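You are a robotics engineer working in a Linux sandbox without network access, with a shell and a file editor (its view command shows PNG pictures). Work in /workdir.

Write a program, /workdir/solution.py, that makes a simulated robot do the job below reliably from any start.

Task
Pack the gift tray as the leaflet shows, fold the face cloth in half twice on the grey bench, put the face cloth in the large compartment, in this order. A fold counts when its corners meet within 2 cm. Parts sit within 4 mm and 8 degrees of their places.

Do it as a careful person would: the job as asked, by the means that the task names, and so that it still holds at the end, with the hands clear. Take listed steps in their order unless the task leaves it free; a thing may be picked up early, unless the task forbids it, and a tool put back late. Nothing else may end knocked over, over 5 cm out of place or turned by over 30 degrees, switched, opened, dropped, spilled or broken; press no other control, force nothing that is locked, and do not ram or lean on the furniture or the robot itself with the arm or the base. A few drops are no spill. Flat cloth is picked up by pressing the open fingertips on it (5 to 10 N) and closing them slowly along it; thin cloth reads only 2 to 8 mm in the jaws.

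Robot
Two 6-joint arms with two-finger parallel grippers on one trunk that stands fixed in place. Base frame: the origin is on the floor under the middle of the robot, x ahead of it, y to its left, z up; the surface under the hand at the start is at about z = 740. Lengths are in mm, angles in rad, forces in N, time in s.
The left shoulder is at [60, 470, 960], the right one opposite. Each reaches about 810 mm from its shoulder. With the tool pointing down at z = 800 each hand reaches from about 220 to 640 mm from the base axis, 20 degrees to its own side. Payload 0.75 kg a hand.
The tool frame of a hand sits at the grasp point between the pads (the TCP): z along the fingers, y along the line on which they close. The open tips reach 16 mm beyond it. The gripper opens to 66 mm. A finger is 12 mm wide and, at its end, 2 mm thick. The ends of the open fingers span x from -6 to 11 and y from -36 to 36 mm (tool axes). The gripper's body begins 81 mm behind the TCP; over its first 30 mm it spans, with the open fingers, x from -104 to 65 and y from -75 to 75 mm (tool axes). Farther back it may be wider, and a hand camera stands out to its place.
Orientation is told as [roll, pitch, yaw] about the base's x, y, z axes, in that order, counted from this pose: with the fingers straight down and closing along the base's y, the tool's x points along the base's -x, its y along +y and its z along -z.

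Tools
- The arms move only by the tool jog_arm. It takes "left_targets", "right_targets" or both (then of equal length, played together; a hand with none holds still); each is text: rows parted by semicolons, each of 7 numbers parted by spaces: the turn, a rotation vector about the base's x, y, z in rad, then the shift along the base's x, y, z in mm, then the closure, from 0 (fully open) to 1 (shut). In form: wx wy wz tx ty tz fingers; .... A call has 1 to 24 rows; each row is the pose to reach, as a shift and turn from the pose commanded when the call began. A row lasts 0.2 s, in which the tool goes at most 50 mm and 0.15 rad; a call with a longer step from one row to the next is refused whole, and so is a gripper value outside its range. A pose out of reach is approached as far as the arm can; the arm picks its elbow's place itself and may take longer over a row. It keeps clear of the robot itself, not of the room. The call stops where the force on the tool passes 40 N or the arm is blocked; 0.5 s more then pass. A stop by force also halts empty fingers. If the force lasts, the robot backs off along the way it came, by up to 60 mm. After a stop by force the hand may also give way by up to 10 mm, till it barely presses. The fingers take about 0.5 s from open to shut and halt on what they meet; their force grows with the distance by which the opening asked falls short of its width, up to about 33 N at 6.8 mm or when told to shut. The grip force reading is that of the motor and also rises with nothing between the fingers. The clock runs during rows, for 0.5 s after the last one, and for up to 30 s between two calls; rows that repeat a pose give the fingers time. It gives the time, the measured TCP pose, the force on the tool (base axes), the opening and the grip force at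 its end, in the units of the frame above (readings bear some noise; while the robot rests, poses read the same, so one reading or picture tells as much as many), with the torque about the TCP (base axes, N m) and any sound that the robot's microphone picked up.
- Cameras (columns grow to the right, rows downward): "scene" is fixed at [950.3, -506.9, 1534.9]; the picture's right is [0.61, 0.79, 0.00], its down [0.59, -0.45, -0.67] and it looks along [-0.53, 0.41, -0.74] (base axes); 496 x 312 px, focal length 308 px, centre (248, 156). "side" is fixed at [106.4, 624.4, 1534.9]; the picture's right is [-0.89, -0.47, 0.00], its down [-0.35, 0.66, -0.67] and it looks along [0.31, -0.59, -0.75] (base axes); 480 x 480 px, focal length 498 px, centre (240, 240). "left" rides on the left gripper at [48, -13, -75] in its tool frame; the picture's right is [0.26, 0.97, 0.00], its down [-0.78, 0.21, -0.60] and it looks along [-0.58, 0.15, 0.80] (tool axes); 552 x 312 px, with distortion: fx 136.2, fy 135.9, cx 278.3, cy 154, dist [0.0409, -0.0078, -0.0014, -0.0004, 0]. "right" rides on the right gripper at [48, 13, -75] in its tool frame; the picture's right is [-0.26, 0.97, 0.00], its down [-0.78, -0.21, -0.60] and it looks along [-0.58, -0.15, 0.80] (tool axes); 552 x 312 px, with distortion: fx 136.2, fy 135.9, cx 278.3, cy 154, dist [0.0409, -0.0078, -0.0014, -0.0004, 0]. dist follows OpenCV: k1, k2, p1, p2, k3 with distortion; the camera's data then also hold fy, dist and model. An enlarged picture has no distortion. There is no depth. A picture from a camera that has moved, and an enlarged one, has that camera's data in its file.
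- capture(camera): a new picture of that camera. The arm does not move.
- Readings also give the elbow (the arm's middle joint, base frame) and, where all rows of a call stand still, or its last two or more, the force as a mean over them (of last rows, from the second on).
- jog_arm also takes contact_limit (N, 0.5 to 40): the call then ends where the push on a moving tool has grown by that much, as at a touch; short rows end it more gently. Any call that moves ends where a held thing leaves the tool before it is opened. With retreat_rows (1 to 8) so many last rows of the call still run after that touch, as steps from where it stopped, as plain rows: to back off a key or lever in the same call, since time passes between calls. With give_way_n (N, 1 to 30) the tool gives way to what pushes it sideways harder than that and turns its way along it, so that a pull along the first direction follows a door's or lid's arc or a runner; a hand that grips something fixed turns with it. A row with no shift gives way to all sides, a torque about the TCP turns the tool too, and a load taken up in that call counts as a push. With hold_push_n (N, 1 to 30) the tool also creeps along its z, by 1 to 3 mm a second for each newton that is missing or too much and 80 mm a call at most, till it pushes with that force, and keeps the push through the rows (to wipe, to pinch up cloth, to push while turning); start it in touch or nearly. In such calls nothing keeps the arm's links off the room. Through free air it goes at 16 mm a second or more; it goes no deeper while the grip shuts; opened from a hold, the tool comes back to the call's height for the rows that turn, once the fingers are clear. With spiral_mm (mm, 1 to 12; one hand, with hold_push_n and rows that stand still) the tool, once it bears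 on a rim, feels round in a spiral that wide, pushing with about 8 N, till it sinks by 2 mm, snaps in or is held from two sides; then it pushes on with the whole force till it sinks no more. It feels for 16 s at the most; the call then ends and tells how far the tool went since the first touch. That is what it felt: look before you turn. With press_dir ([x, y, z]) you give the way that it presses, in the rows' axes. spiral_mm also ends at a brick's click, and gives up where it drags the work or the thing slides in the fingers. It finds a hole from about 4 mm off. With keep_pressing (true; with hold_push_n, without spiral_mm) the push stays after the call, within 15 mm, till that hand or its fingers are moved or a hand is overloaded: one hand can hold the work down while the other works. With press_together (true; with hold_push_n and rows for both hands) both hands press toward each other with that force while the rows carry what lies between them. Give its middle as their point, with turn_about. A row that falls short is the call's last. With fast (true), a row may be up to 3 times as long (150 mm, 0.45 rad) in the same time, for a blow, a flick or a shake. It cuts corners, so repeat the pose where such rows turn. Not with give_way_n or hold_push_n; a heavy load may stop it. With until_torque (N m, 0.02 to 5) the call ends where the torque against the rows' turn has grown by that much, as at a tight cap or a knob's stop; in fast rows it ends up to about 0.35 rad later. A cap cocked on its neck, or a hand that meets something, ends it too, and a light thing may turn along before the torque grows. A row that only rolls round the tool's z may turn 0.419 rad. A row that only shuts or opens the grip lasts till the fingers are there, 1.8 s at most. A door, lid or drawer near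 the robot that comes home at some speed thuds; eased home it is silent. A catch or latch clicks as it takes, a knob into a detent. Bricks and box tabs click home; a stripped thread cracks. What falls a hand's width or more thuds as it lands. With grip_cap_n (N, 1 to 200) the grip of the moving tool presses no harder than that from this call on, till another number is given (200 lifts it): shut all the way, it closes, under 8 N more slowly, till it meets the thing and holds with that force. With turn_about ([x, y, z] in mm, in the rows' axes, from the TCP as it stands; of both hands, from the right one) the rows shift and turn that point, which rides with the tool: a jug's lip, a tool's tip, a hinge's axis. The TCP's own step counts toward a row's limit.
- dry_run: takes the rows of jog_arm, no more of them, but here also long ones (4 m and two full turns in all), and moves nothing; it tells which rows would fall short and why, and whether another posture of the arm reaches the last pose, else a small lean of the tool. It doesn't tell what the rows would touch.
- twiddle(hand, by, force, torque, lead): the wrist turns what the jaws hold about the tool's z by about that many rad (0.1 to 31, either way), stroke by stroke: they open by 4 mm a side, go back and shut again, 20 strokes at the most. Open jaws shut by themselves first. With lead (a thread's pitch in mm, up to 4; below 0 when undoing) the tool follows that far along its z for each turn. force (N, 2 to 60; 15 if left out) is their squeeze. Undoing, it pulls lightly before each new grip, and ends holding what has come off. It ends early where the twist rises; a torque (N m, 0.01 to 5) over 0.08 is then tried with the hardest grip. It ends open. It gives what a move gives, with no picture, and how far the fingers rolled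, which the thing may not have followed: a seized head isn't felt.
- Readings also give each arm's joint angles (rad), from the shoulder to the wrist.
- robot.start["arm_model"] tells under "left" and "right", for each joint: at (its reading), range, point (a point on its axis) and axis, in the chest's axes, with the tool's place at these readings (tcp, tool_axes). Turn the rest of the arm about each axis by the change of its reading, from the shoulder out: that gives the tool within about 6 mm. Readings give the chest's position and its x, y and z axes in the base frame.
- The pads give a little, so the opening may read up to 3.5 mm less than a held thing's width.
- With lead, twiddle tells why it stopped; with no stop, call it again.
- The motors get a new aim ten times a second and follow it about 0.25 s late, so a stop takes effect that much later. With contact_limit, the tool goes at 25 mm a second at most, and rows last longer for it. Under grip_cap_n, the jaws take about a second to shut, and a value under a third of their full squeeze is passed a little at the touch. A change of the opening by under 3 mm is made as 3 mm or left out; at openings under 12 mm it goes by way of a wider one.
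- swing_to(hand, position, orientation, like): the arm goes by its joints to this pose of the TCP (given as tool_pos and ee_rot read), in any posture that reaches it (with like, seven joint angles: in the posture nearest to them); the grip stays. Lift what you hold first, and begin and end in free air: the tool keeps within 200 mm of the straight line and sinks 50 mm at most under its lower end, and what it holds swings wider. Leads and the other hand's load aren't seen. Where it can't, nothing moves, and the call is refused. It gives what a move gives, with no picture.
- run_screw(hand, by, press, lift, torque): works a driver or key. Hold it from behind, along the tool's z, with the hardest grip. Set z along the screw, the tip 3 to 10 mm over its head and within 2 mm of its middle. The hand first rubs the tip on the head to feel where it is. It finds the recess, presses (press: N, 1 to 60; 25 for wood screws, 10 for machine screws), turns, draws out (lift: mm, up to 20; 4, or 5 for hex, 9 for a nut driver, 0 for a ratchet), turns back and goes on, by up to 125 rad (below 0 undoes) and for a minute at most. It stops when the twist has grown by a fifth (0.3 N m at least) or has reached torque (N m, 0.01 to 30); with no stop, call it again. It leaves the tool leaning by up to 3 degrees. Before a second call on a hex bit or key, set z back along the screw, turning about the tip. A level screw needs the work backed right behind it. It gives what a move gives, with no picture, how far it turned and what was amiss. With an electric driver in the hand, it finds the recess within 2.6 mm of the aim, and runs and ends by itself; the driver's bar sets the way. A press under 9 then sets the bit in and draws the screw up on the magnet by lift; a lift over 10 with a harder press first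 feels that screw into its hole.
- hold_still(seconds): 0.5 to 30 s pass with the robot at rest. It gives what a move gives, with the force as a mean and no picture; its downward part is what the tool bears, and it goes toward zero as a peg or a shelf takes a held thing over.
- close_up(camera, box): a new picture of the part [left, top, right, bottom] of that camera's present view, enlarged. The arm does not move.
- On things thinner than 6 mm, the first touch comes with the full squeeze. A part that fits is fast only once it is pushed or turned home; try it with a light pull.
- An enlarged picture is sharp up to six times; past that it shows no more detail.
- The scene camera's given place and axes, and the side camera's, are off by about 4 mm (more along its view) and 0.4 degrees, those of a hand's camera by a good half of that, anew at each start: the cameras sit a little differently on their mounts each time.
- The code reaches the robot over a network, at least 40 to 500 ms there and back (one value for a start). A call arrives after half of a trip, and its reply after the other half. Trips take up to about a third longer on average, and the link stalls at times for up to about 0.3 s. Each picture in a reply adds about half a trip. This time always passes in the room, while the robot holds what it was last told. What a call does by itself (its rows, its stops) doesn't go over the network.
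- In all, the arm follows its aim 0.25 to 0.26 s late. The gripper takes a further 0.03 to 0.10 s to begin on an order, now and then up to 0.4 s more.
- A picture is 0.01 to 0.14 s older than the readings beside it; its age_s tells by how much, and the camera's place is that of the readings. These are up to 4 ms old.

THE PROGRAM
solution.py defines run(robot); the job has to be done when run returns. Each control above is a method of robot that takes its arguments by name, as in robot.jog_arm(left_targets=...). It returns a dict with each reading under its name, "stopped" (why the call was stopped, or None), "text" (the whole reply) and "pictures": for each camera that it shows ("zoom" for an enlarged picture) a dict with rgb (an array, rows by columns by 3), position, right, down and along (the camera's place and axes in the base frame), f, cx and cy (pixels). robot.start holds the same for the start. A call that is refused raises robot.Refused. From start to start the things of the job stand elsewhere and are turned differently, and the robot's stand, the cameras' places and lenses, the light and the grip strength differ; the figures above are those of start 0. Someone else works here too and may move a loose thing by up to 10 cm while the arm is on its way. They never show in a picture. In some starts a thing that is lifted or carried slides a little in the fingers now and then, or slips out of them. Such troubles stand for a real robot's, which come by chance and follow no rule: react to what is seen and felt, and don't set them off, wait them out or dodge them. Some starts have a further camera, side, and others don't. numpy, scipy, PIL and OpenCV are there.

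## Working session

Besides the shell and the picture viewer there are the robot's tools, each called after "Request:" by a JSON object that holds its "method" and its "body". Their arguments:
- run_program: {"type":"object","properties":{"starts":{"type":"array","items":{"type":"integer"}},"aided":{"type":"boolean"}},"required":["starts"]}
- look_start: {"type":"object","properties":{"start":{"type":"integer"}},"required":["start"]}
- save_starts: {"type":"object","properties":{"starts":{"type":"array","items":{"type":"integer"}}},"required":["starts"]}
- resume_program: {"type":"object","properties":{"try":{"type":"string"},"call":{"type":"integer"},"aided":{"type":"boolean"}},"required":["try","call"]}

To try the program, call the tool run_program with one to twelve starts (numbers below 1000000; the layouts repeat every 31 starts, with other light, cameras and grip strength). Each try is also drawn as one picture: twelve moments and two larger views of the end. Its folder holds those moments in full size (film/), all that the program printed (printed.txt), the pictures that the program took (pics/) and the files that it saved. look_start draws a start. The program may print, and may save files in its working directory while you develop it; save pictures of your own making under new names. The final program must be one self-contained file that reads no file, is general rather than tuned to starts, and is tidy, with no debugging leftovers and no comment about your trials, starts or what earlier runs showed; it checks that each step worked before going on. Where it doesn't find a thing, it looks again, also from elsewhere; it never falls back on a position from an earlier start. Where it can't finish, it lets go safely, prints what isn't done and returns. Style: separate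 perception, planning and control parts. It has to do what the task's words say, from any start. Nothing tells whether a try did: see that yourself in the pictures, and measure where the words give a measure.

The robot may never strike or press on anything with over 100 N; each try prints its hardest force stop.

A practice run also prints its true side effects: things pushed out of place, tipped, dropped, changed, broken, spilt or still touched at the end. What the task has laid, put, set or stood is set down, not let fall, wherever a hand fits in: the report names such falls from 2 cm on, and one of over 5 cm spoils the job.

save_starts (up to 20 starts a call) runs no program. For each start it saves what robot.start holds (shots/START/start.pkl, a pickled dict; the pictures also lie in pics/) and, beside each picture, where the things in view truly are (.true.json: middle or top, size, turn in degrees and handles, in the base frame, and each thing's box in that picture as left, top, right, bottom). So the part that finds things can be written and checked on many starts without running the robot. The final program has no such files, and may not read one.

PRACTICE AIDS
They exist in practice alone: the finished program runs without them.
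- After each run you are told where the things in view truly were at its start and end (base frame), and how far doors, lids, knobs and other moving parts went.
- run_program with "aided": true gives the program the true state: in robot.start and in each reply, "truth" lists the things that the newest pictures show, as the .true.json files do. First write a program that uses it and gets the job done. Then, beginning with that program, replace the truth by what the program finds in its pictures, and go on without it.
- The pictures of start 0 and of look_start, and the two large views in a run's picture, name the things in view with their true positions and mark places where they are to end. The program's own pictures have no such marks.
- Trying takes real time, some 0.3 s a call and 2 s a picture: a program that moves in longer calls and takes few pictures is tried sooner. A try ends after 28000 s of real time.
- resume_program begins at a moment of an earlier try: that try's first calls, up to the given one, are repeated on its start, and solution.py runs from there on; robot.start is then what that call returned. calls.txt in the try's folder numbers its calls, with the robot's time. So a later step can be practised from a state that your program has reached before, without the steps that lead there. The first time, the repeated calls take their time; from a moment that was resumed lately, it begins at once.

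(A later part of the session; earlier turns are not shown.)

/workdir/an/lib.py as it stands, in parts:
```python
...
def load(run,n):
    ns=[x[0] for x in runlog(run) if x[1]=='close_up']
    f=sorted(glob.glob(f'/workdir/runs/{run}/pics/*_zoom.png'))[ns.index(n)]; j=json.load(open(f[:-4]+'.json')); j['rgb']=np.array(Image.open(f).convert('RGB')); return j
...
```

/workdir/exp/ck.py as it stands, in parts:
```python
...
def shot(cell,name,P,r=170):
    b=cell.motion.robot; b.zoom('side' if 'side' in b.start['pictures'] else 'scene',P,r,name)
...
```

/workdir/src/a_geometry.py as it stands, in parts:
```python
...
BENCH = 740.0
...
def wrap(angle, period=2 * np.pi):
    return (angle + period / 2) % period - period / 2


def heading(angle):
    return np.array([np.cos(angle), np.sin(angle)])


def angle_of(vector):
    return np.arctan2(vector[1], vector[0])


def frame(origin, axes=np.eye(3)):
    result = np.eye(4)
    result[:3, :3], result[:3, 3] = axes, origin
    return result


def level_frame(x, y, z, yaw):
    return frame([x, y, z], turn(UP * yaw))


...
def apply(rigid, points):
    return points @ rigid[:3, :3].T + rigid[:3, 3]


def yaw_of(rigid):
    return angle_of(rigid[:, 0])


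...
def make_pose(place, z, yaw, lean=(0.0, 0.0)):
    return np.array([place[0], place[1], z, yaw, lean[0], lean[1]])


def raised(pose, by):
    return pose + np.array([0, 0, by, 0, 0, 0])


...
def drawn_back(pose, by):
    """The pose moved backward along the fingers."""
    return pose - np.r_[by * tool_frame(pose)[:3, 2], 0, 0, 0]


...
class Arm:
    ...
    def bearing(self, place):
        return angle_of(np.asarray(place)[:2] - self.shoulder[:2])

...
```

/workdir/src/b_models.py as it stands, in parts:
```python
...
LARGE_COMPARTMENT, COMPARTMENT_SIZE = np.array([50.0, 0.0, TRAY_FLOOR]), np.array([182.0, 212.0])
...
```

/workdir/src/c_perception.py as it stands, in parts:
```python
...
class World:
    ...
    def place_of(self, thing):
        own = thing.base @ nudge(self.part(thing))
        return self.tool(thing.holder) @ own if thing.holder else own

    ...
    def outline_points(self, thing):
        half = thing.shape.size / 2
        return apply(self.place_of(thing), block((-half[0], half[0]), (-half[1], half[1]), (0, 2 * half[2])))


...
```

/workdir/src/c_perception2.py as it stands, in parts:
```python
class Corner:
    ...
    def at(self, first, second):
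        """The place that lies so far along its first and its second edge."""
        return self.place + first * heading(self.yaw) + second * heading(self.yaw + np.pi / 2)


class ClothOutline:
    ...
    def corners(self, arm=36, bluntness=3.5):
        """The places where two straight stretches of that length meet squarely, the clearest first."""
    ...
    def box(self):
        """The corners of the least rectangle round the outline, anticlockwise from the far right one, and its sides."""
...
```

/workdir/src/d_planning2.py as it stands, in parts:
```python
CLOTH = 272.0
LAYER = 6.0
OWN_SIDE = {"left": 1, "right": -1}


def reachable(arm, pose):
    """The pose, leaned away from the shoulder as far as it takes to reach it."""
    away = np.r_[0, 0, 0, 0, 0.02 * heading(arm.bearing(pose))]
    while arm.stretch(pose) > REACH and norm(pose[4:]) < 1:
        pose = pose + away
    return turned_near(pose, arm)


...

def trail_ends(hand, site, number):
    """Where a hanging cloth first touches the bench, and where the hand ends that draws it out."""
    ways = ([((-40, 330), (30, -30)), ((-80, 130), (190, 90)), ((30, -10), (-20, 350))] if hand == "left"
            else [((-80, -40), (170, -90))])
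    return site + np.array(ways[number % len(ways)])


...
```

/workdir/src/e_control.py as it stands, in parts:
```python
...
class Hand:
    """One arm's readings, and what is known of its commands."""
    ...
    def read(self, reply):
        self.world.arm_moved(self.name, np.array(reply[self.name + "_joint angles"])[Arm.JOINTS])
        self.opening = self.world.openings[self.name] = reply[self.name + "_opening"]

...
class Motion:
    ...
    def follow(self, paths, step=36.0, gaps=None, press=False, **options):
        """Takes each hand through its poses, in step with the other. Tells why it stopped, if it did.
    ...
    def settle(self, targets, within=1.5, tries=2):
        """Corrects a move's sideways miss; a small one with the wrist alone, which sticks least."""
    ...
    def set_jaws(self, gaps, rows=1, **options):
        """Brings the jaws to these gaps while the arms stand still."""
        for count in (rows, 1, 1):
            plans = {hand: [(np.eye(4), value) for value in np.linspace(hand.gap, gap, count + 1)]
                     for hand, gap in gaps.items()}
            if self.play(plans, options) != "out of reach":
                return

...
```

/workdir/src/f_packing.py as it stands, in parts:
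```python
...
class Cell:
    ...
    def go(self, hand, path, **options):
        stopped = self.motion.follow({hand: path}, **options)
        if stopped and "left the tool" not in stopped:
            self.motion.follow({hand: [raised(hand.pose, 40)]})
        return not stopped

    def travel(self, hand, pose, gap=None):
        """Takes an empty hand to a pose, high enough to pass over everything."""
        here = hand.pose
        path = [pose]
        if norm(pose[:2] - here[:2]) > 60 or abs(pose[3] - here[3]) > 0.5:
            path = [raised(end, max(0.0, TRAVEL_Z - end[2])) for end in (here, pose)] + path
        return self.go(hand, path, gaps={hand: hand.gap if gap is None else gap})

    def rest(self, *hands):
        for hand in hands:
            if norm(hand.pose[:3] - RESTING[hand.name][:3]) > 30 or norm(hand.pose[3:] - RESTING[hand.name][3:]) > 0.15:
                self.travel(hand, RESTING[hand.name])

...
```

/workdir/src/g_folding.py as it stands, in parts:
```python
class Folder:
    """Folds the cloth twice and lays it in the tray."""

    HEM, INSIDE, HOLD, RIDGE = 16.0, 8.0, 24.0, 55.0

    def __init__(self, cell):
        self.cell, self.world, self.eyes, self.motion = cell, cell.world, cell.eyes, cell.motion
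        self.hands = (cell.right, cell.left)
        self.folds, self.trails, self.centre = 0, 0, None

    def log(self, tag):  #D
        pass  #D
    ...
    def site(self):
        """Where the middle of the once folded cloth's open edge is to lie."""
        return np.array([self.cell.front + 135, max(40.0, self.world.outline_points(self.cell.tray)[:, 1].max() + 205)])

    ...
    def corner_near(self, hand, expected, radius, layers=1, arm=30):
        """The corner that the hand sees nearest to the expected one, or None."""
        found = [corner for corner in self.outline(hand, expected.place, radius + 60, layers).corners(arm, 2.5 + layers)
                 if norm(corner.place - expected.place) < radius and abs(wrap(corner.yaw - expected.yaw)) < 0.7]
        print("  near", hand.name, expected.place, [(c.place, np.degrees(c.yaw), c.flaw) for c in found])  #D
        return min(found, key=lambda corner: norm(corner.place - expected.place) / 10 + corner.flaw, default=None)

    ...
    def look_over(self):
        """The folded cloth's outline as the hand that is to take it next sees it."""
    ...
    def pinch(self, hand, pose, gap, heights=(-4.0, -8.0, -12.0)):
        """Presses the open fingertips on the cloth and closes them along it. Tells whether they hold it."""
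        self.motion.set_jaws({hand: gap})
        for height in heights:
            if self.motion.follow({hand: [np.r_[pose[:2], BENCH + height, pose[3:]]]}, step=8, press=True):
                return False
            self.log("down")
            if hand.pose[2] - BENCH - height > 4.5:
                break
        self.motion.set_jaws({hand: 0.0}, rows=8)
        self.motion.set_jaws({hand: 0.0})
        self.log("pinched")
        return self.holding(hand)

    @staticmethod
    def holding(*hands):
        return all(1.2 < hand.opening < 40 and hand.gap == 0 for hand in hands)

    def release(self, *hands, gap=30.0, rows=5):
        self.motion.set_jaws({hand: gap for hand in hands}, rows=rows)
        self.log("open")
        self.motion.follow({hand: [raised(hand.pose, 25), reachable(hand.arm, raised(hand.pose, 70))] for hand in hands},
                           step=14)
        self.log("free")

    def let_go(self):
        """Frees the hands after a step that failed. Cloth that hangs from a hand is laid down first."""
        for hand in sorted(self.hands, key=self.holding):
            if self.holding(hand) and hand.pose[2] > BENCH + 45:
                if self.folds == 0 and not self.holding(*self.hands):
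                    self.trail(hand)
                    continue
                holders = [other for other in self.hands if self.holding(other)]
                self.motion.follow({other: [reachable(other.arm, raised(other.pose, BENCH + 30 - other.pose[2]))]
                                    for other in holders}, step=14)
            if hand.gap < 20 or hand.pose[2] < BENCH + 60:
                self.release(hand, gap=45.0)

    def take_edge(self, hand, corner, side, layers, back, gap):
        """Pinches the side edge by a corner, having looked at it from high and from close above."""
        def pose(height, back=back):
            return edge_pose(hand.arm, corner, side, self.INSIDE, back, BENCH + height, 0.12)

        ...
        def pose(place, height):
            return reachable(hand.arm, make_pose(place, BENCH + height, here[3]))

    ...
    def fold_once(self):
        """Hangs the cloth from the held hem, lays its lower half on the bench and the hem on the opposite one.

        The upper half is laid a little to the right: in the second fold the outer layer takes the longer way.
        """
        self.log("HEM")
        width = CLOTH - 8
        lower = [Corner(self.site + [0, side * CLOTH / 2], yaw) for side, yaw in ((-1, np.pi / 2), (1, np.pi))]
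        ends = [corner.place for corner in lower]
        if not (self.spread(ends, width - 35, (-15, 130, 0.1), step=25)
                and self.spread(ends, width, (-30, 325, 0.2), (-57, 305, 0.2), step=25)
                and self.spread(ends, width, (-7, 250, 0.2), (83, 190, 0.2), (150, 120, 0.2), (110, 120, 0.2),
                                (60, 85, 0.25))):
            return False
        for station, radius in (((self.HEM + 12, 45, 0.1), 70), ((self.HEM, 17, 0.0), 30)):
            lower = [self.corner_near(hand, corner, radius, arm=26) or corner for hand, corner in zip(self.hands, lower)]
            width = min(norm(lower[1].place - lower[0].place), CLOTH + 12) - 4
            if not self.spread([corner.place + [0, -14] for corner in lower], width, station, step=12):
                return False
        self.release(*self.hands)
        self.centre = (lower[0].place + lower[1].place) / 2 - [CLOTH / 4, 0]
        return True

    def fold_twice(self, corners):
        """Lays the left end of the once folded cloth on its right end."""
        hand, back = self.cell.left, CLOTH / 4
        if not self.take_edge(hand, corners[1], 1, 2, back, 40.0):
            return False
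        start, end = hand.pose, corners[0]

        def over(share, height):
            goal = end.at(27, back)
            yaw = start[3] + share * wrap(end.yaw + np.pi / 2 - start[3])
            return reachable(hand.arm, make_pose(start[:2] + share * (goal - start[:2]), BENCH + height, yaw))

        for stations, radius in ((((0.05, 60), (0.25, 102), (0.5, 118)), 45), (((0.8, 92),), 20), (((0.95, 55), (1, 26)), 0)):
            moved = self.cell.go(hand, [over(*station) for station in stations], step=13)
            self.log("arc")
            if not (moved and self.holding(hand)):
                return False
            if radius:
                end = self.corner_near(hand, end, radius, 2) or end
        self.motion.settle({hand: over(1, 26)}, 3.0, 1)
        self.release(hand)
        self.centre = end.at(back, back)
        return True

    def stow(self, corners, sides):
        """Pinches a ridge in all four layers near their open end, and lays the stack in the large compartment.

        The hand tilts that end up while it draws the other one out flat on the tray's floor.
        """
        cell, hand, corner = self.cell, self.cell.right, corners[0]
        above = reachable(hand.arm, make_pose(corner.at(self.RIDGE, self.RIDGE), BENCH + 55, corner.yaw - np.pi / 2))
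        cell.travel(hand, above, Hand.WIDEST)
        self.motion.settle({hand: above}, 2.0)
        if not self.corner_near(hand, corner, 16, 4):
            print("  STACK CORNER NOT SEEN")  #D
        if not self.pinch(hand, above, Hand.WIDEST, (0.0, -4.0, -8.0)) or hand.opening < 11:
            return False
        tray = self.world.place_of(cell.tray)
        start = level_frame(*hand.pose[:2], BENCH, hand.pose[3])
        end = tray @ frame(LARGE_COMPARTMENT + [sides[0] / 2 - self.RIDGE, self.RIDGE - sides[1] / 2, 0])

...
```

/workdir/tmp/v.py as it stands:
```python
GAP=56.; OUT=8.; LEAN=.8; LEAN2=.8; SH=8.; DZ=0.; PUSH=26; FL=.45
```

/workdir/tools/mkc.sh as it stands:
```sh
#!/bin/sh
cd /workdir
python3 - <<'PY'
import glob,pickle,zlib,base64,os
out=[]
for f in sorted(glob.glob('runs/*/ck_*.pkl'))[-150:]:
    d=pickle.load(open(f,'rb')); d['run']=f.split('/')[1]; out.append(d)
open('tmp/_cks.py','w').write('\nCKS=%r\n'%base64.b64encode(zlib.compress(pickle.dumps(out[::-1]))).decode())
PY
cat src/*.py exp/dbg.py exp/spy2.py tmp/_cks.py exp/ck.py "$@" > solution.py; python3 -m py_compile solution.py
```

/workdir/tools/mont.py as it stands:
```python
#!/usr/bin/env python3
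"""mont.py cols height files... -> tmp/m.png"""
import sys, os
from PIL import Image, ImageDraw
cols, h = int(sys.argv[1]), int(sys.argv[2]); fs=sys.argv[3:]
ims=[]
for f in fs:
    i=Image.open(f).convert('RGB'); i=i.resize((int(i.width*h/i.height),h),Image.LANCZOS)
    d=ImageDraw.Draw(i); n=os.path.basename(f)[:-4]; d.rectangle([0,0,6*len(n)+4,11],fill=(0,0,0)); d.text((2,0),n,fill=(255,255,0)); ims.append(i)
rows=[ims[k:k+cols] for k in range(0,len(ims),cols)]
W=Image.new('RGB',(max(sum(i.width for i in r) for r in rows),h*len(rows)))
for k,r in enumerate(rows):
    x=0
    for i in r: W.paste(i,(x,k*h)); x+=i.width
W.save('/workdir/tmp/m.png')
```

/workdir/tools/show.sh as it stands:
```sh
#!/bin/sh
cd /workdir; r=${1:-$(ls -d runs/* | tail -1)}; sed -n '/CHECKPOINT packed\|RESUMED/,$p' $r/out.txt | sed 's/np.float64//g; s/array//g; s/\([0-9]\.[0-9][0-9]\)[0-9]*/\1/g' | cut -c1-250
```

```bash
cd /workdir; tools/show.sh | cut -c1-150; echo "GAP=56.; OUT=8.; LEAN=.8; LEAN2=.8; SH=8.; DZ=0.; PUSH=26; FL=.45" > tmp/v.py; tools/mkc.sh exp/f4.py tmp/v.py
```

```text
RESUMED 023_start14 twice 535.0 535.0
down     n4 t545 [432, -100, 743] rel [[1, -6, 5], [3, -6, 10], [-1, 7, 20]] 0.27 777.0 SPREAD 14 | l [382.1  26.9 751.7] o47.8 Fz3 | r [ 298.6 -291.5
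down     n5 t546 [432, -100, 743] rel [[1, -6, 5], [3, -6, 10], [-1, 7, 20]] 0.27 777.0 SPREAD 14 | l [380.8  27.7 747.1] o47.8 Fz5 | r [ 298.6 -291.5
down     n6 t546 [432, -100, 743] rel [[1, -6, 5], [3, -6, 10], [-1, 7, 20]] 0.27 777.0 SPREAD 14 | l [380.8  26.9 747.4] o47.9 Fz12 | r [ 298.6 -291.
pinched  n8 t550 [430, -113, 743] rel [[1, -6, 5], [2, -7, 10], [-1, 7, 20]] 0.25 776.0 SPREAD 14 | l [382.    0.2 744.2] o10.7 Fz9 | r [ 298.6 -291.5
drag     n10 t553 [433, -43, 743] rel [[1, -5, 5], [2, -6, 10], [-1, 8, 20]] 0.25 788.0 SPREAD 14 | l [386.3  72.5 759.9] o9.2 Fz-5 | r [ 298.5 -291.6
hang     n11 t555 [409, 60, 776] rel [[19, -14, 10], [19, -23, 14], [27, -31, 45]] 0.12 934.0 SPREAD 41 | l [382.9  45.4 908.2] o9.2 Fz-5 | r [ 298.5 
low      n13 t559 [450, 95, 743] rel [[5, -8, 4], [1, -13, 7], [12, 10, 19]] 0.25 798.0 SPREAD 25 | l [400.7 202.6 771.6] o9.0 Fz4 | r [ 298.3 -291.7 
END      n16 t562 [450, 95, 743] rel [[5, -8, 4], [1, -13, 7], [12, 10, 19]] 0.27 775.0 SPREAD 25 | l [402.7 220.7 855.3] o32.0 Fz-4 | r [ 298.3 -291.
real 96 sim 562
```

Request:
{"method": "resume_program", "body": {"try": "023_start14", "call": 417, "aided": true}}

```text
start 14: the program ran to its end; ended at 570 s after 17 calls; force stops 0; side effects: none; picture: runs/036_start14/film.png
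truly, at the start (base frame, mm): soap dish middle [422.0, 76.0, 749.0], turned -70.0 degrees; slatted rack middle [348.0, 407.0, 751.0], turned -141.0 degrees; guest soap middle [583.0, 315.0, 751.0], turned 39.0 degrees; tea light middle [414.0, 229.0, 752.0], turned -108.0 degrees; tea light middle [451.0, 541.0, 752.0], turned 50.0 degrees; face cloth middle [582.0, 5.0, 763.0], its own corners [[588.0, 81.0, 746.0], [537.0, -3.0, 743.0], [613.0, -132.0, 743.0], [651.0, 85.0, 744.0]], 31% lying open; grey bench top [682.0, -2.0, 740.0], turned -90.0 degrees; large compartment top [527.0, -302.0, 744.0], turned -90.0 degrees; gift tray middle [477.0, -302.0, 754.0], turned -90.0 degrees
truly, at the end (base frame, mm): soap dish middle [372.0, -302.0, 753.0], turned -90.0 degrees; slatted rack middle [374.0, -301.0, 759.0], turned 90.0 degrees; guest soap middle [373.0, -302.0, 782.0], turned -90.0 degrees; tea light middle [373.0, -382.0, 756.0], turned -140.0 degrees; tea light middle [374.0, -221.0, 756.0], turned -9.0 degrees; face cloth middle [398.0, 174.0, 752.0], its own corners [[461.0, 116.0, 762.0], [454.0, 109.0, 743.0], [461.0, 100.0, 746.0], [458.0, 99.0, 752.0]], 26% lying open; grey bench top [682.0, -2.0, 740.0], turned -90.0 degrees; large compartment top [517.0, -301.0, 744.0], turned -90.0 degrees; gift tray middle [467.0, -301.0, 754.0], turned -90.0 degrees
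```

```bash
cd /workdir; tools/show.sh | cut -c1-150; python3 tools/mont.py 3 460 $(for r in $(ls -d runs/* | tail -2); do ls $r/z*.png; done)
```

```text
RESUMED 023_start14 twice 535.0 535.0
down     n4 t545 [432, -100, 743] rel [[1, -6, 5], [3, -6, 10], [-1, 7, 20]] 0.27 777.0 SPREAD 14 | l [382.   30.7 763.8] o54.7 Fz3 | r [ 298.6 -291.5
down     n5 t546 [432, -100, 743] rel [[1, -6, 5], [3, -6, 10], [-1, 7, 20]] 0.27 777.0 SPREAD 14 | l [381.8  32.2 758.8] o54.6 Fz6 | r [ 298.6 -291.5
down     n6 t547 [432, -100, 743] rel [[1, -6, 5], [3, -6, 10], [-1, 7, 20]] 0.27 777.0 SPREAD 14 | l [383.6  30.4 759.7] o54.1 Fz13 | r [ 298.6 -291.
push     n7 t549 [432, -100, 743] rel [[1, -6, 5], [3, -7, 10], [-1, 7, 20]] 0.27 777.0 SPREAD 15 | l [384.4   6.7 760.3] o57.1 Fz13 | r [ 298.6 -291.
pinched  n9 t552 [430, -107, 743] rel [[1, -6, 5], [3, -7, 10], [-1, 7, 21]] 0.25 777.0 SPREAD 15 | l [380.3  -6.1 745. ] o12.1 Fz7 | r [ 298.5 -291.6
drag     n11 t556 [436, -27, 743] rel [[1, -6, 5], [3, -6, 10], [-1, 8, 20]] 0.24 792.0 SPREAD 15 | l [384.7  74.3 757.7] o9.4 Fz-4 | r [ 298.3 -291.7
hang     n12 t558 [431, 50, 791] rel [[12, -7, 10], [11, -17, 21], [12, -27, 45]] 0.12 941.0 SPREAD 30 | l [384.2  45.  909.8] o9.4 Fz-5 | r [ 298.3 -
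low      n14 t562 [454, 109, 743] rel [[7, -9, 3], [3, -11, 8], [6, 6, 19]] 0.23 803.0 SPREAD 17 | l [399.6 200.6 770.5] o9.2 Fz2 | r [ 298.3 -291.7 1
END      n17 t570 [454, 109, 743] rel [[7, -9, 3], [4, -10, 9], [7, 7, 19]] 0.26 773.0 SPREAD 17 | l [400.8 221.9 853.7] o32.1 Fz-5 | r [ 298.2 -291.8
real 126 sim 570
```

View /workdir/tmp/m.png

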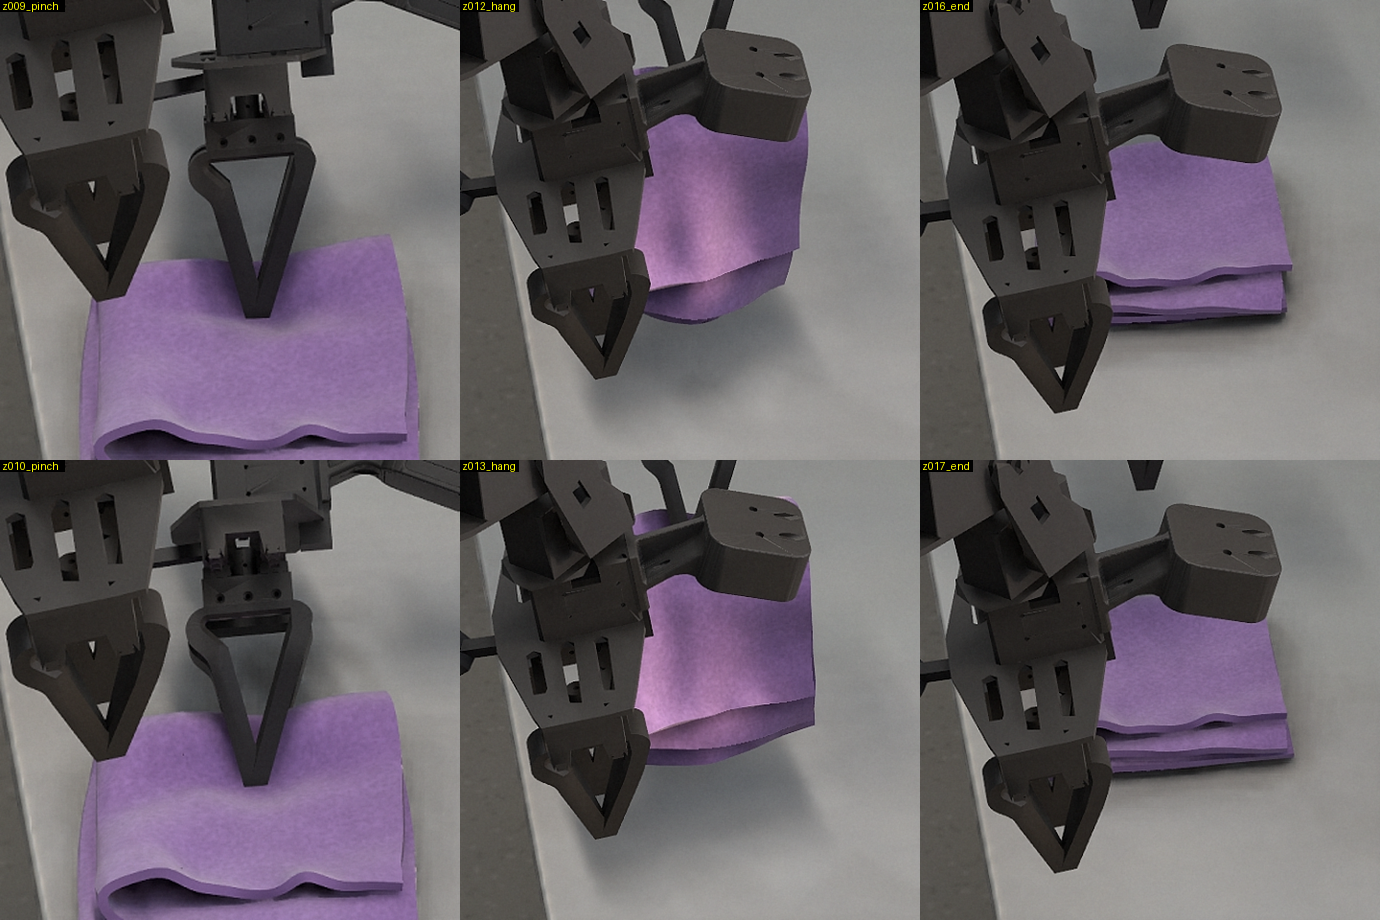

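```bash
cd /workdir; cat > exp/f6.py <<'EOF'
@staged
def run(cell,stage):
    f=Folder(cell); L,R=cell.left,cell.right; m=cell.motion
    c0,c3=np.array([440.,-107]),np.array([296.5,-93]); S=c0+AL*(c3-c0); fw=angle_of(c0-c3)+np.pi/2
    def PP(S,fw,a,z,l,side=0): return reachable(R.arm,make_pose(S+a*heading(fw)+side*heading(fw-np.pi/2),BENCH+z,fw-np.pi/2,l*heading(fw)))
    P=lambda *k:PP(S,fw,*k)
    a0=-OUT+GAP/2*np.cos(LEAN); z0=GAP/2*np.sin(LEAN)
    p=P(a0,z0+35,LEAN); cell.travel(R,p,GAP); m.settle({R:p},2)
    for h in (0,-4,-8):
        m.follow({R:[P(a0,z0+h,LEAN)]},step=10,press=True); f.log('down')
        if R.pose[2]-BENCH-z0-h>4: break
    a0+=PUSH; m.follow({R:[P(a0,z0+h+2,LEAN)]},step=5,press=True); f.log('push'); shot(cell,'push',(*S,750),90)
    N=7; ks=np.arange(1,N+1)/N; gs=GAP+(12-GAP)*ks
    m.follow({R:[P(a0+SH*k,g/2*np.sin(LEAN)+h,LEAN) for k,g in zip(ks,gs)]},step=30,press=True,gaps={R:12.}); m.set_jaws({R:0.},rows=2); f.log('pinched'); shot(cell,'pinch',(*S,750),90)
    a0+=SH
    tray=cell.world.place_of(cell.tray); tf=yaw_of(tray)+np.pi/2; G=apply(tray,LARGE_COMPARTMENT)[:2]+(a0-73)*heading(tf)+(AL-.5)*146*heading(tf+np.pi/2)
    Q=lambda *k:PP(G,tf,*k)
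    cell.go(R,[P(a0-10,50,.7),P(a0-20,H,.7,30),Q(190,H,.7,-15),Q(150,H,.7)],step=18); f.log('over'); shot(cell,'over',(*Q(190,0,0)[:2],770),150)
    cell.go(R,[Q(*k) for k in DOWN],step=14); f.log('low'); shot(cell,'low',(*(G+50*heading(tf)),760),150)
    m.set_jaws({R:OPEN},rows=5); f.log('open')
    cell.go(R,[drawn_back(R.pose,35),raised(drawn_back(R.pose,50),50)],step=14); shot(cell,'end',(*(G+50*heading(tf)),760),150); f.log('END')
EOF
echo "AL=.35; GAP=56.; OUT=8.; LEAN=.85; SH=6.; PUSH=30; OPEN=30.; H=80.; DOWN=[(70,70,.7),(15,50,.65),(0,26,.6)]" > tmp/v.py; tools/mkc.sh exp/f6.py tmp/v.py
```

```text
(no output)
```

Request:
{"method": "resume_program", "body": {"try": "023_start14", "call": 417, "aided": true}}

```text
start 14: the program ran to its end; ended at 565 s after 17 calls; force stops 1, the hardest at 40 N; side effects: none; picture: runs/037_start14/film.png
truly, at the start (base frame, mm): soap dish middle [422.0, 76.0, 749.0], turned -70.0 degrees; slatted rack middle [348.0, 407.0, 751.0], turned -141.0 degrees; guest soap middle [583.0, 315.0, 751.0], turned 39.0 degrees; tea light middle [414.0, 229.0, 752.0], turned -108.0 degrees; tea light middle [451.0, 541.0, 752.0], turned 50.0 degrees; face cloth middle [582.0, 5.0, 763.0], its own corners [[588.0, 81.0, 746.0], [537.0, -3.0, 743.0], [613.0, -132.0, 743.0], [651.0, 85.0, 744.0]], 31% lying open; grey bench top [682.0, -2.0, 740.0], turned -90.0 degrees; large compartment top [527.0, -302.0, 744.0], turned -90.0 degrees; gift tray middle [477.0, -302.0, 754.0], turned -90.0 degrees
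truly, at the end (base frame, mm): soap dish middle [371.0, -278.0, 753.0], turned -94.0 degrees; slatted rack middle [373.0, -277.0, 759.0], turned 86.0 degrees; guest soap middle [372.0, -277.0, 782.0], turned -94.0 degrees; tea light middle [367.0, -358.0, 756.0], turned -144.0 degrees; tea light middle [377.0, -199.0, 756.0], turned -11.0 degrees; face cloth middle [517.0, -294.0, 756.0], its own corners [[579.0, -350.0, 766.0], [580.0, -354.0, 747.0], [584.0, -362.0, 751.0], [586.0, -363.0, 757.0]], 27% lying open; grey bench top [682.0, -2.0, 740.0], turned -90.0 degrees; large compartment top [516.0, -286.0, 744.0], turned -93.0 degrees; gift tray middle [466.0, -283.0, 754.0], turned -93.0 degrees
```

```bash
cd /workdir; tools/show.sh | sed 's/| l \[[^|]*//'; r=$(ls -d runs/* | tail -1); python3 tools/mont.py 3 460 $r/z*.png
```

```text
RESUMED 023_start14 twice 535.0 535.0
STOP 1 stopped in row 11 (right hand): the force on the tool passed its limit at 40 N (the readings are from after the stop); the commanded pose is now the measured one
down     n5 t542 [432, -100, 743] rel [[1, -6, 5], [3, -6, 10], [-1, 7, 20]] 0.27 777.0 SPREAD 14 | r [392.9 -89.  767.6] o57.1 Fz15
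push     n6 t544 [434, -94, 743] rel [[1, -5, 4], [3, -5, 10], [0, 8, 20]] 0.26 777.0 SPREAD 13 | r [395.9 -62.7 764.9] o57.1 Fz8
pinched  n9 t552 [430, -79, 762] rel [[14, -5, 6], [16, -6, 13], [9, 14, 25]] 0.25 787.0 SPREAD 21 | r [403.2 -49.5 764.9] o9.9 Fz27
over     n11 t557 [567, -203, 814] rel [[16, -1, 7], [18, -1, 13], [8, 20, 22]] 0.21 839.0 SPREAD 23 | r [ 540.1 -174.6  815.9] o9.7 Fz2
low      n13 t560 [568, -349, 766] rel [[14, -3, 8], [15, -3, 15], [3, 19, 25]] 0.24 792.0 SPREAD 25 | r [ 541.8 -321.5  767.4] o9.7 Fz3
open     n15 t563 [571, -354, 757] rel [[9, -6, 5], [11, -7, 11], [6, 7, 18]] 0.25 783.0 SPREAD 15 | r [ 542.1 -324.   765.4] o29.8 Fz1
END      n17 t565 [580, -354, 747] rel [[4, -8, 4], [6, -9, 10], [-1, 4, 19]] 0.27 781.0 SPREAD 15 | r [ 542.5 -350.7  852.6] o29.8 Fz-4
real 118 sim 565
```

View /workdir/tmp/m.png

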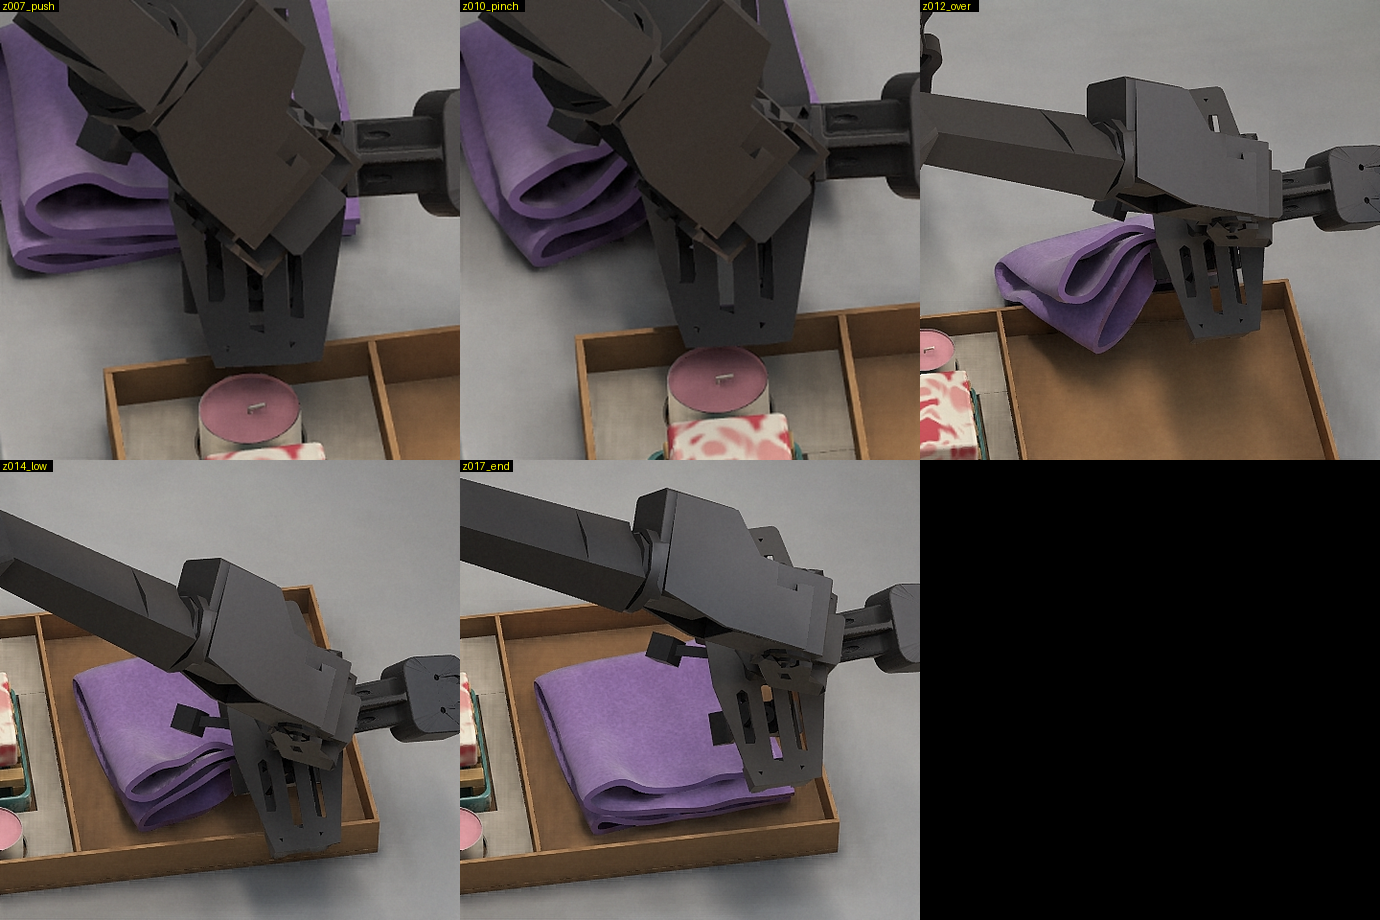

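```bash
cd /workdir; python3 - <<'EOF'
import pickle,numpy as np
L=pickle.load(open('runs/037_start14/log.pkl','rb'))
for n,name,k,r in L[:10]:
    if name=='jog_arm':
        print(n,r['right_tool_pos'],r['right_ee_rot'],r['right_wrist_force'],r['right_wrist_torque'],r['right_opening'],r['stopped'])
        if n==1: print(k['right_targets'].replace(';','\n')); print(r['text'][:900])
EOF
```

```text
1 [398.3, -131.8, 882.2] [0.78, -0.054, -0.05] [3.6, 3.2, -3.6] [-0.02, -0.05, -0.12] 54.1 stopped in row 11 (right hand): the force on the tool passed its limit at 40 N (the readings are from after the stop); the commanded pose is now the measured one
0.0000 0.0000 0.0000 0.0000 0.0000 0.0000 0.5096
0.1082 0.0223 0.0035 14.5197 27.6315 -30.0385 0.4738
0.2201 0.0266 -0.0016 26.4619 50.7010 -51.9166 0.4380
0.3326 0.0321 -0.0064 38.3588 73.9561 -73.9252 0.4022
0.4459 0.0388 -0.0108 50.2106 97.4501 -96.0112 0.3664
0.5606 0.0464 -0.0145 62.0443 121.2381 -118.0481 0.3306
0.6766 0.0548 -0.0180 73.7809 145.1906 -140.1333 0.2948
0.8029 0.0497 -0.0156 90.3788 172.2672 -156.7668 0.2590
0.9251 0.0665 -0.0133 100.8023 197.0766 -177.7872 0.2231
0.9156 0.0649 -0.0251 98.9779 193.7683 -217.2747 0.1873
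0.9269 0.0501 -0.0201 103.9686 196.9339 -247.4444 0.1515
t: 537.6
left_tool_pos: [391.2, -40.0, 837.9]
left_ee_rot: [0.11, 0.094, 3.058]
left_wrist_force: [-1.6, 2.0, -0.7]
left_wrist_torque: [-0.23, -0.05, -0.01]
left_opening: 29.8
left_grasp_force: 0.1
left_joint angles: [0.997, 0.981, 0.0, 0.731, -0.007, 1.285, -2.232]
left_elbow: [213.2, 233.1, 1077.1]
right_tool_pos: [398.3, -131.8, 882.2]
right_ee_rot: [0.78, -0.054, -0.05]
right_wrist_force: [3.6, 3.2, -3.6]
right_wrist_torque: [-0.02, -0.05, -0.12]
right_opening: 54.1
right_grasp_force: 0.0
right_joint angles: [0.55, 0.339, 0.0, 1.962, 1.159, 0.658, -0.321]
right_elbow: [192.8, -388.9, 1222.8]
right joints allow a turn about the tool's z of: [3.316, -2.618]
chest position: [0.1, -0.1, 960.0]
chest axes: [[1.0, 0.0, 0.0], [0.0, 1.0, 0.0], [0.0, 0.0, 1.0]]
stops so far: 1, the hardest at 40 N
stopped in row 11 (right hand): the force on the tool passed its limit at 40 N (the readings are
2 [398.0, -139.7, 910.5] [0.749, -0.042, -0.04] [0.9, -2.0, -15.0] [-0.23, -0.15, -0.14] 54.9 None
3 [393.6, -100.7, 826.9] [0.903, -0.055, -0.066] [-3.3, -3.8, 2.8] [-0.14, -0.08, -0.09] 57.1 None
4 [394.5, -109.9, 804.8] [0.861, -0.032, -0.066] [-4.8, -3.4, 3.3] [0.11, 0.08, 0.05] 57.1 None
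5 [396.1, -105.3, 778.0] [0.874, -0.031, -0.072] [-8.2, -7.1, 14.6] [-1.46, 0.13, -0.36] 57.1 None
6 [399.1, -78.6, 775.1] [0.866, -0.037, -0.064] [-5.0, -7.3, 8.0] [-0.39, 0.18, 0.05] 57.1 None
8 [406.2, -68.5, 774.9] [0.89, -0.045, -0.084] [-10.1, -12.5, 28.4] [-2.79, 0.62, -0.31] 12.1 None
9 [407.1, -66.1, 775.7] [0.895, -0.054, -0.079] [-5.6, -8.2, 26.9] [-2.83, 0.75, 0.03] 9.9 None
```

View /workdir/runs/037_start14/film.png

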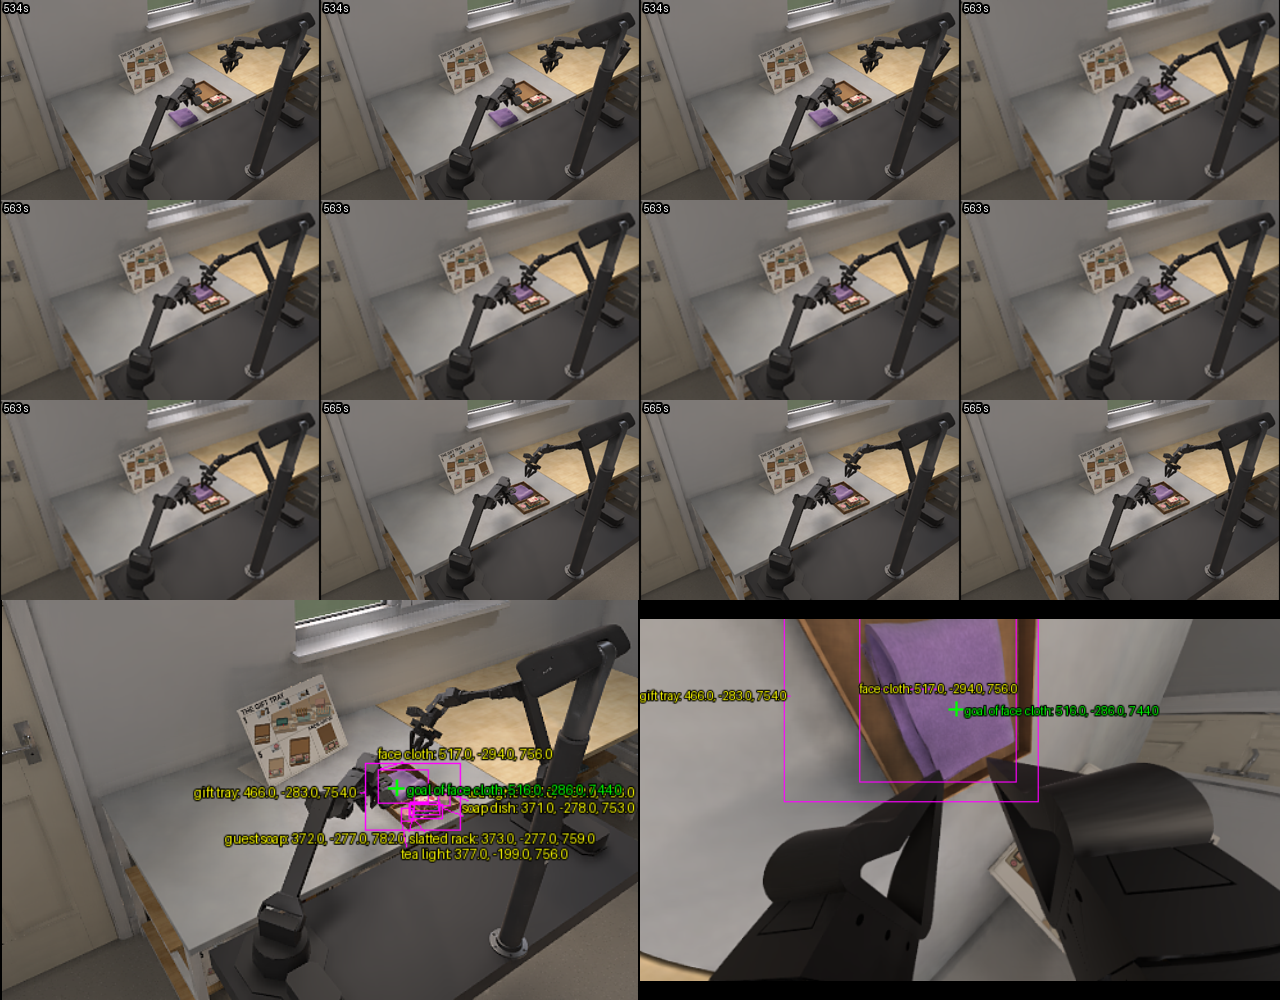

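```bash
cd /workdir; cp -r src tmp/src_v1; python3 - <<'EOF'
import re
p='src/d_planning2.py'; s=open(p).read()
s=s.replace('''def reachable(arm, pose):
    """The pose, leaned away from the shoulder as far as it takes to reach it."""
    away = np.r_[0, 0, 0, 0, 0.02 * heading(arm.bearing(pose))]
''','''def reachable(arm, pose, way=None):
    """The pose, leaned that way, or else away from the shoulder, as far as it takes to reach it."""
    away = np.r_[0, 0, 0, 0, 0.02 * heading(arm.bearing(pose) if way is None else way)]
''')
s=s.replace('''def trail_ends(''','''def scoop_pose(arm, place, inward, yaw, inside, gap, height):
    """A pose that leans toward an edge at this place, with the lower fingertip so far inside it and so high."""
    middle = place + (inside + gap / 2 * np.cos(SCOOP_LEAN)) * heading(inward)
    return reachable(arm, make_pose(middle, BENCH + height + gap / 2 * np.sin(SCOOP_LEAN), yaw,
                                    SCOOP_LEAN * heading(inward)), inward)


def trail_ends(''')
s=s.replace("LAYER = 6.0\n","LAYER = 6.0\nSCOOP_LEAN = 0.7\n")
open(p,'w').write(s)
p='src/g_folding.py'; s=open(p).read()
s=s.replace("np.array([self.cell.front + 135, max(40.0, self.world.outline_points(self.cell.tray)[:, 1].max() + 205)])","np.array([self.cell.front + 148, max(60.0, self.world.outline_points(self.cell.tray)[:, 1].max() + 255)])")
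s=s.replace('''        self.motion.set_jaws({hand: gap})
        for height in heights:
            if self.motion.follow({hand: [np.r_[pose[:2], BENCH + height, pose[3:]]]}, step=8, press=True):
                return False
            self.log("down")
            if hand.pose[2] - BENCH - height > 4.5:
                break
        self.motion.set_jaws({hand: 0.0}, rows=8)
        self.motion.set_jaws({hand: 0.0})
        self.log("pinched")
        return self.holding(hand)
''','''        self.motion.set_jaws({hand: gap})
        if self.bear_down(hand, np.r_[pose[:2], BENCH, pose[3:]], heights) is None:
            return False
        self.motion.set_jaws({hand: 0.0}, rows=8)
        self.motion.set_jaws({hand: 0.0})
        self.log("pinched")
        return self.holding(hand)

    def bear_down(self, hand, pose, heights):
        """Aims at these heights over a pose in turn till the fingertips press. Returns the last; None after a stop."""
        for height in heights:
            if self.motion.follow({hand: [raised(pose, height)]}, step=8, press=True):
                return None
            self.log("down")
            if hand.pose[2] - pose[2] - height > 4.5:
                break
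        return height

    def scoop(self, hand, place, inward, yaw, depth):
        """Slides one fingertip along the bench under an edge while the other comes down so far inside it."""
        slant = np.cos(SCOOP_LEAN)
        gap = (depth + 9) / slant

        def pose(gap, height):
            return scoop_pose(hand.arm, place, inward, yaw, depth - gap * slant, gap, height)

        self.cell.travel(hand, pose(gap, 22), gap)
        self.motion.settle({hand: pose(gap, 22)}, 2.0)
        height = self.bear_down(hand, pose(gap, 0), (-4.0, -8.0, -12.0))
        if height is None:
            return False
        self.motion.follow({hand: [pose(between, height + 2) for between in np.linspace(gap, 12, 9)[1:]]},
                           gaps={hand: 12.0}, press=True)
        self.motion.set_jaws({hand: 0.0}, rows=2)
        self.log("scooped")
        print("  miss", pose(hand.opening, 0) - hand.pose)  #D
        return self.holding(hand)
''')
s=s.replace('''        """Hangs the cloth from the held hem, lays its lower half on the bench and the hem on the opposite one.

        The upper half is laid a little to the right: in the second fold the outer layer takes the longer way.
        """
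''','''        """Hangs the cloth from the held hem, lays its lower half on the bench and the hem on the opposite one."""
''')
s=s.replace("[corner.place + [0, -14] for corner in lower]","[corner.place + [0, -4] for corner in lower]")
i=s.index("    def fold_twice(")
s=s[:i]+'''    def fold_twice(self, corners):
        """Lays the left end of the once folded cloth on its right end."""
        hand, back, (end, corner) = self.cell.left, CLOTH / 4, corners[:2]
        for height, radius in ((90, 110), (32, 25)):
            pose = scoop_pose(hand.arm, corner.at(25, 0), corner.yaw + np.pi / 2, corner.yaw, -15, Hand.WIDEST, height)
            self.cell.travel(hand, pose, Hand.WIDEST)
            corner = self.corner_near(hand, corner, radius, 2)
            if corner is None:
                return False
        if not self.scoop(hand, corner.at(back, 0), corner.yaw + np.pi / 2, corner.yaw, self.FLAP):
            return False
        start = hand.pose

        def over(share, height):
            place = start[:2] + share * (end.at(self.FLAP, back) - start[:2])
            yaw = start[3] + share * wrap(end.yaw + np.pi / 2 - start[3])
            lean = (SCOOP_LEAN - share * (SCOOP_LEAN + 0.2)) * heading(yaw + np.pi / 2)
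            return reachable(hand.arm, make_pose(place, BENCH + height, yaw, lean), yaw + np.pi / 2)

        for stations, radius in ((((0.05, 55), (0.25, 98), (0.5, 116)), 45), (((0.8, 92),), 20), (((0.95, 55), (1, 26)), 0)):
            moved = self.cell.go(hand, [over(*station) for station in stations], step=15)
            self.log("arc")
            if not (moved and self.holding(hand)):
                return False
            if radius:
                end = self.corner_near(hand, end, radius, 2) or end
        self.motion.settle({hand: over(1, 26)}, 3.0, 1)
        self.release(hand)
        self.centre = end.at(back, back)
        return True

    def stow(self, corners, sides):
        """Takes all four layers at their open end, and draws the stack over the tray's wall into the large compartment."""
        cell, hand, corner, depth = self.cell, self.cell.right, corners[0], 34.0
        if not self.scoop(hand, corner.at(0, self.BY_CORNERS), corner.yaw, corner.yaw - np.pi / 2, depth):
            return False
        tray = self.world.place_of(cell.tray)
        start = level_frame(*hand.pose[:2], BENCH, hand.pose[3])
        end = tray @ frame(LARGE_COMPARTMENT + [sides[0] / 2 - self.BY_CORNERS, depth - sides[1] / 2, 0])

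        def poses(place, *stations):
            return [reachable(hand.arm, make_pose(place[:2, 3] + aside * place[:2, 1], BENCH + height, yaw_of(place),
                                                  lean * place[:2, 1])) for aside, height, lean in stations]

        for path, step in ((poses(start, (5, 50, 0.7), (25, 105, 0.7)), 16), (poses(end, (200, 105, 0.7)), 24),
                           (poses(end, (150, 95, 0.7), (70, 70, 0.7), (15, 50, 0.65), (0, 26, 0.6)), 15)):
            moved = cell.go(hand, path, step=step)
            self.log("stow")
            self.centre = hand.pose[:2]
            if not (moved and self.holding(hand)):
                return False
        self.motion.set_jaws({hand: 30.0}, rows=5)
        cell.go(hand, [drawn_back(hand.pose, 35), raised(drawn_back(hand.pose, 50), 50)], step=14)
        self.log("free")
        self.centre = apply(tray, LARGE_COMPARTMENT)[:2]
        return True
'''
s=s.replace("HEM, INSIDE, HOLD, RIDGE = 16.0, 8.0, 24.0, 55.0","HEM, INSIDE, HOLD, FLAP, BY_CORNERS = 16.0, 8.0, 24.0, 27.0, 55.0")
open(p,'w').write(s)
EOF
cat > exp/g2.py <<'EOF'
@staged
def run(cell,stage):
    f=Folder(cell); L,R=cell.left,cell.right
    if stage=='hem': f.fold_once(); f.folds=1
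    else: f.folds=1+(stage=='twice'); f.centre=f.site-[68,68*(f.folds-1)]
    if f.folds==1:
        o=f.look_over(); f.log('STATE1'); f.fold_twice(o.box()[0]); f.folds=2
    o=f.look_over(); f.log('STATE2'); f.stow(*o.box()); cell.rest(R); f.log('STATE2')
EOF
sed -n '/^_log=Folder.log/,$p' exp/g1.py >> exp/g2.py; tools/mkc.sh exp/g2.py
```

```text
(no output)
```

Request:
{"method": "resume_program", "body": {"try": "020_start14", "call": 379, "aided": true}}

```text
start 14: the program ran to its end; ended at 554 s after 49 calls; force stops 0; side effects: none; picture: runs/038_start14/film.png
truly, at the start (base frame, mm): soap dish middle [422.0, 76.0, 749.0], turned -70.0 degrees; slatted rack middle [348.0, 407.0, 751.0], turned -141.0 degrees; guest soap middle [583.0, 315.0, 751.0], turned 39.0 degrees; tea light middle [414.0, 229.0, 752.0], turned -108.0 degrees; tea light middle [451.0, 541.0, 752.0], turned 50.0 degrees; face cloth middle [582.0, 5.0, 763.0], its own corners [[588.0, 81.0, 746.0], [537.0, -3.0, 743.0], [613.0, -132.0, 743.0], [651.0, 85.0, 744.0]], 31% lying open; grey bench top [682.0, -2.0, 740.0], turned -90.0 degrees; large compartment top [527.0, -302.0, 744.0], turned -90.0 degrees; gift tray middle [477.0, -302.0, 754.0], turned -90.0 degrees
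truly, at the end (base frame, mm): soap dish middle [377.0, -314.0, 753.0], turned -92.0 degrees; slatted rack middle [379.0, -312.0, 759.0], turned 87.0 degrees; guest soap middle [378.0, -313.0, 782.0], turned -93.0 degrees; tea light middle [374.0, -394.0, 756.0], turned -142.0 degrees; tea light middle [382.0, -233.0, 756.0], turned -11.0 degrees; face cloth middle [530.0, -277.0, 759.0], its own corners [[566.0, -130.0, 744.0], [613.0, -292.0, 747.0], [581.0, -433.0, 775.0], [594.0, -174.0, 766.0]], 48% lying open; grey bench top [682.0, -2.0, 740.0], turned -90.0 degrees; large compartment top [522.0, -320.0, 744.0], turned -92.0 degrees; gift tray middle [472.0, -317.0, 754.0], turned -92.0 degrees
```

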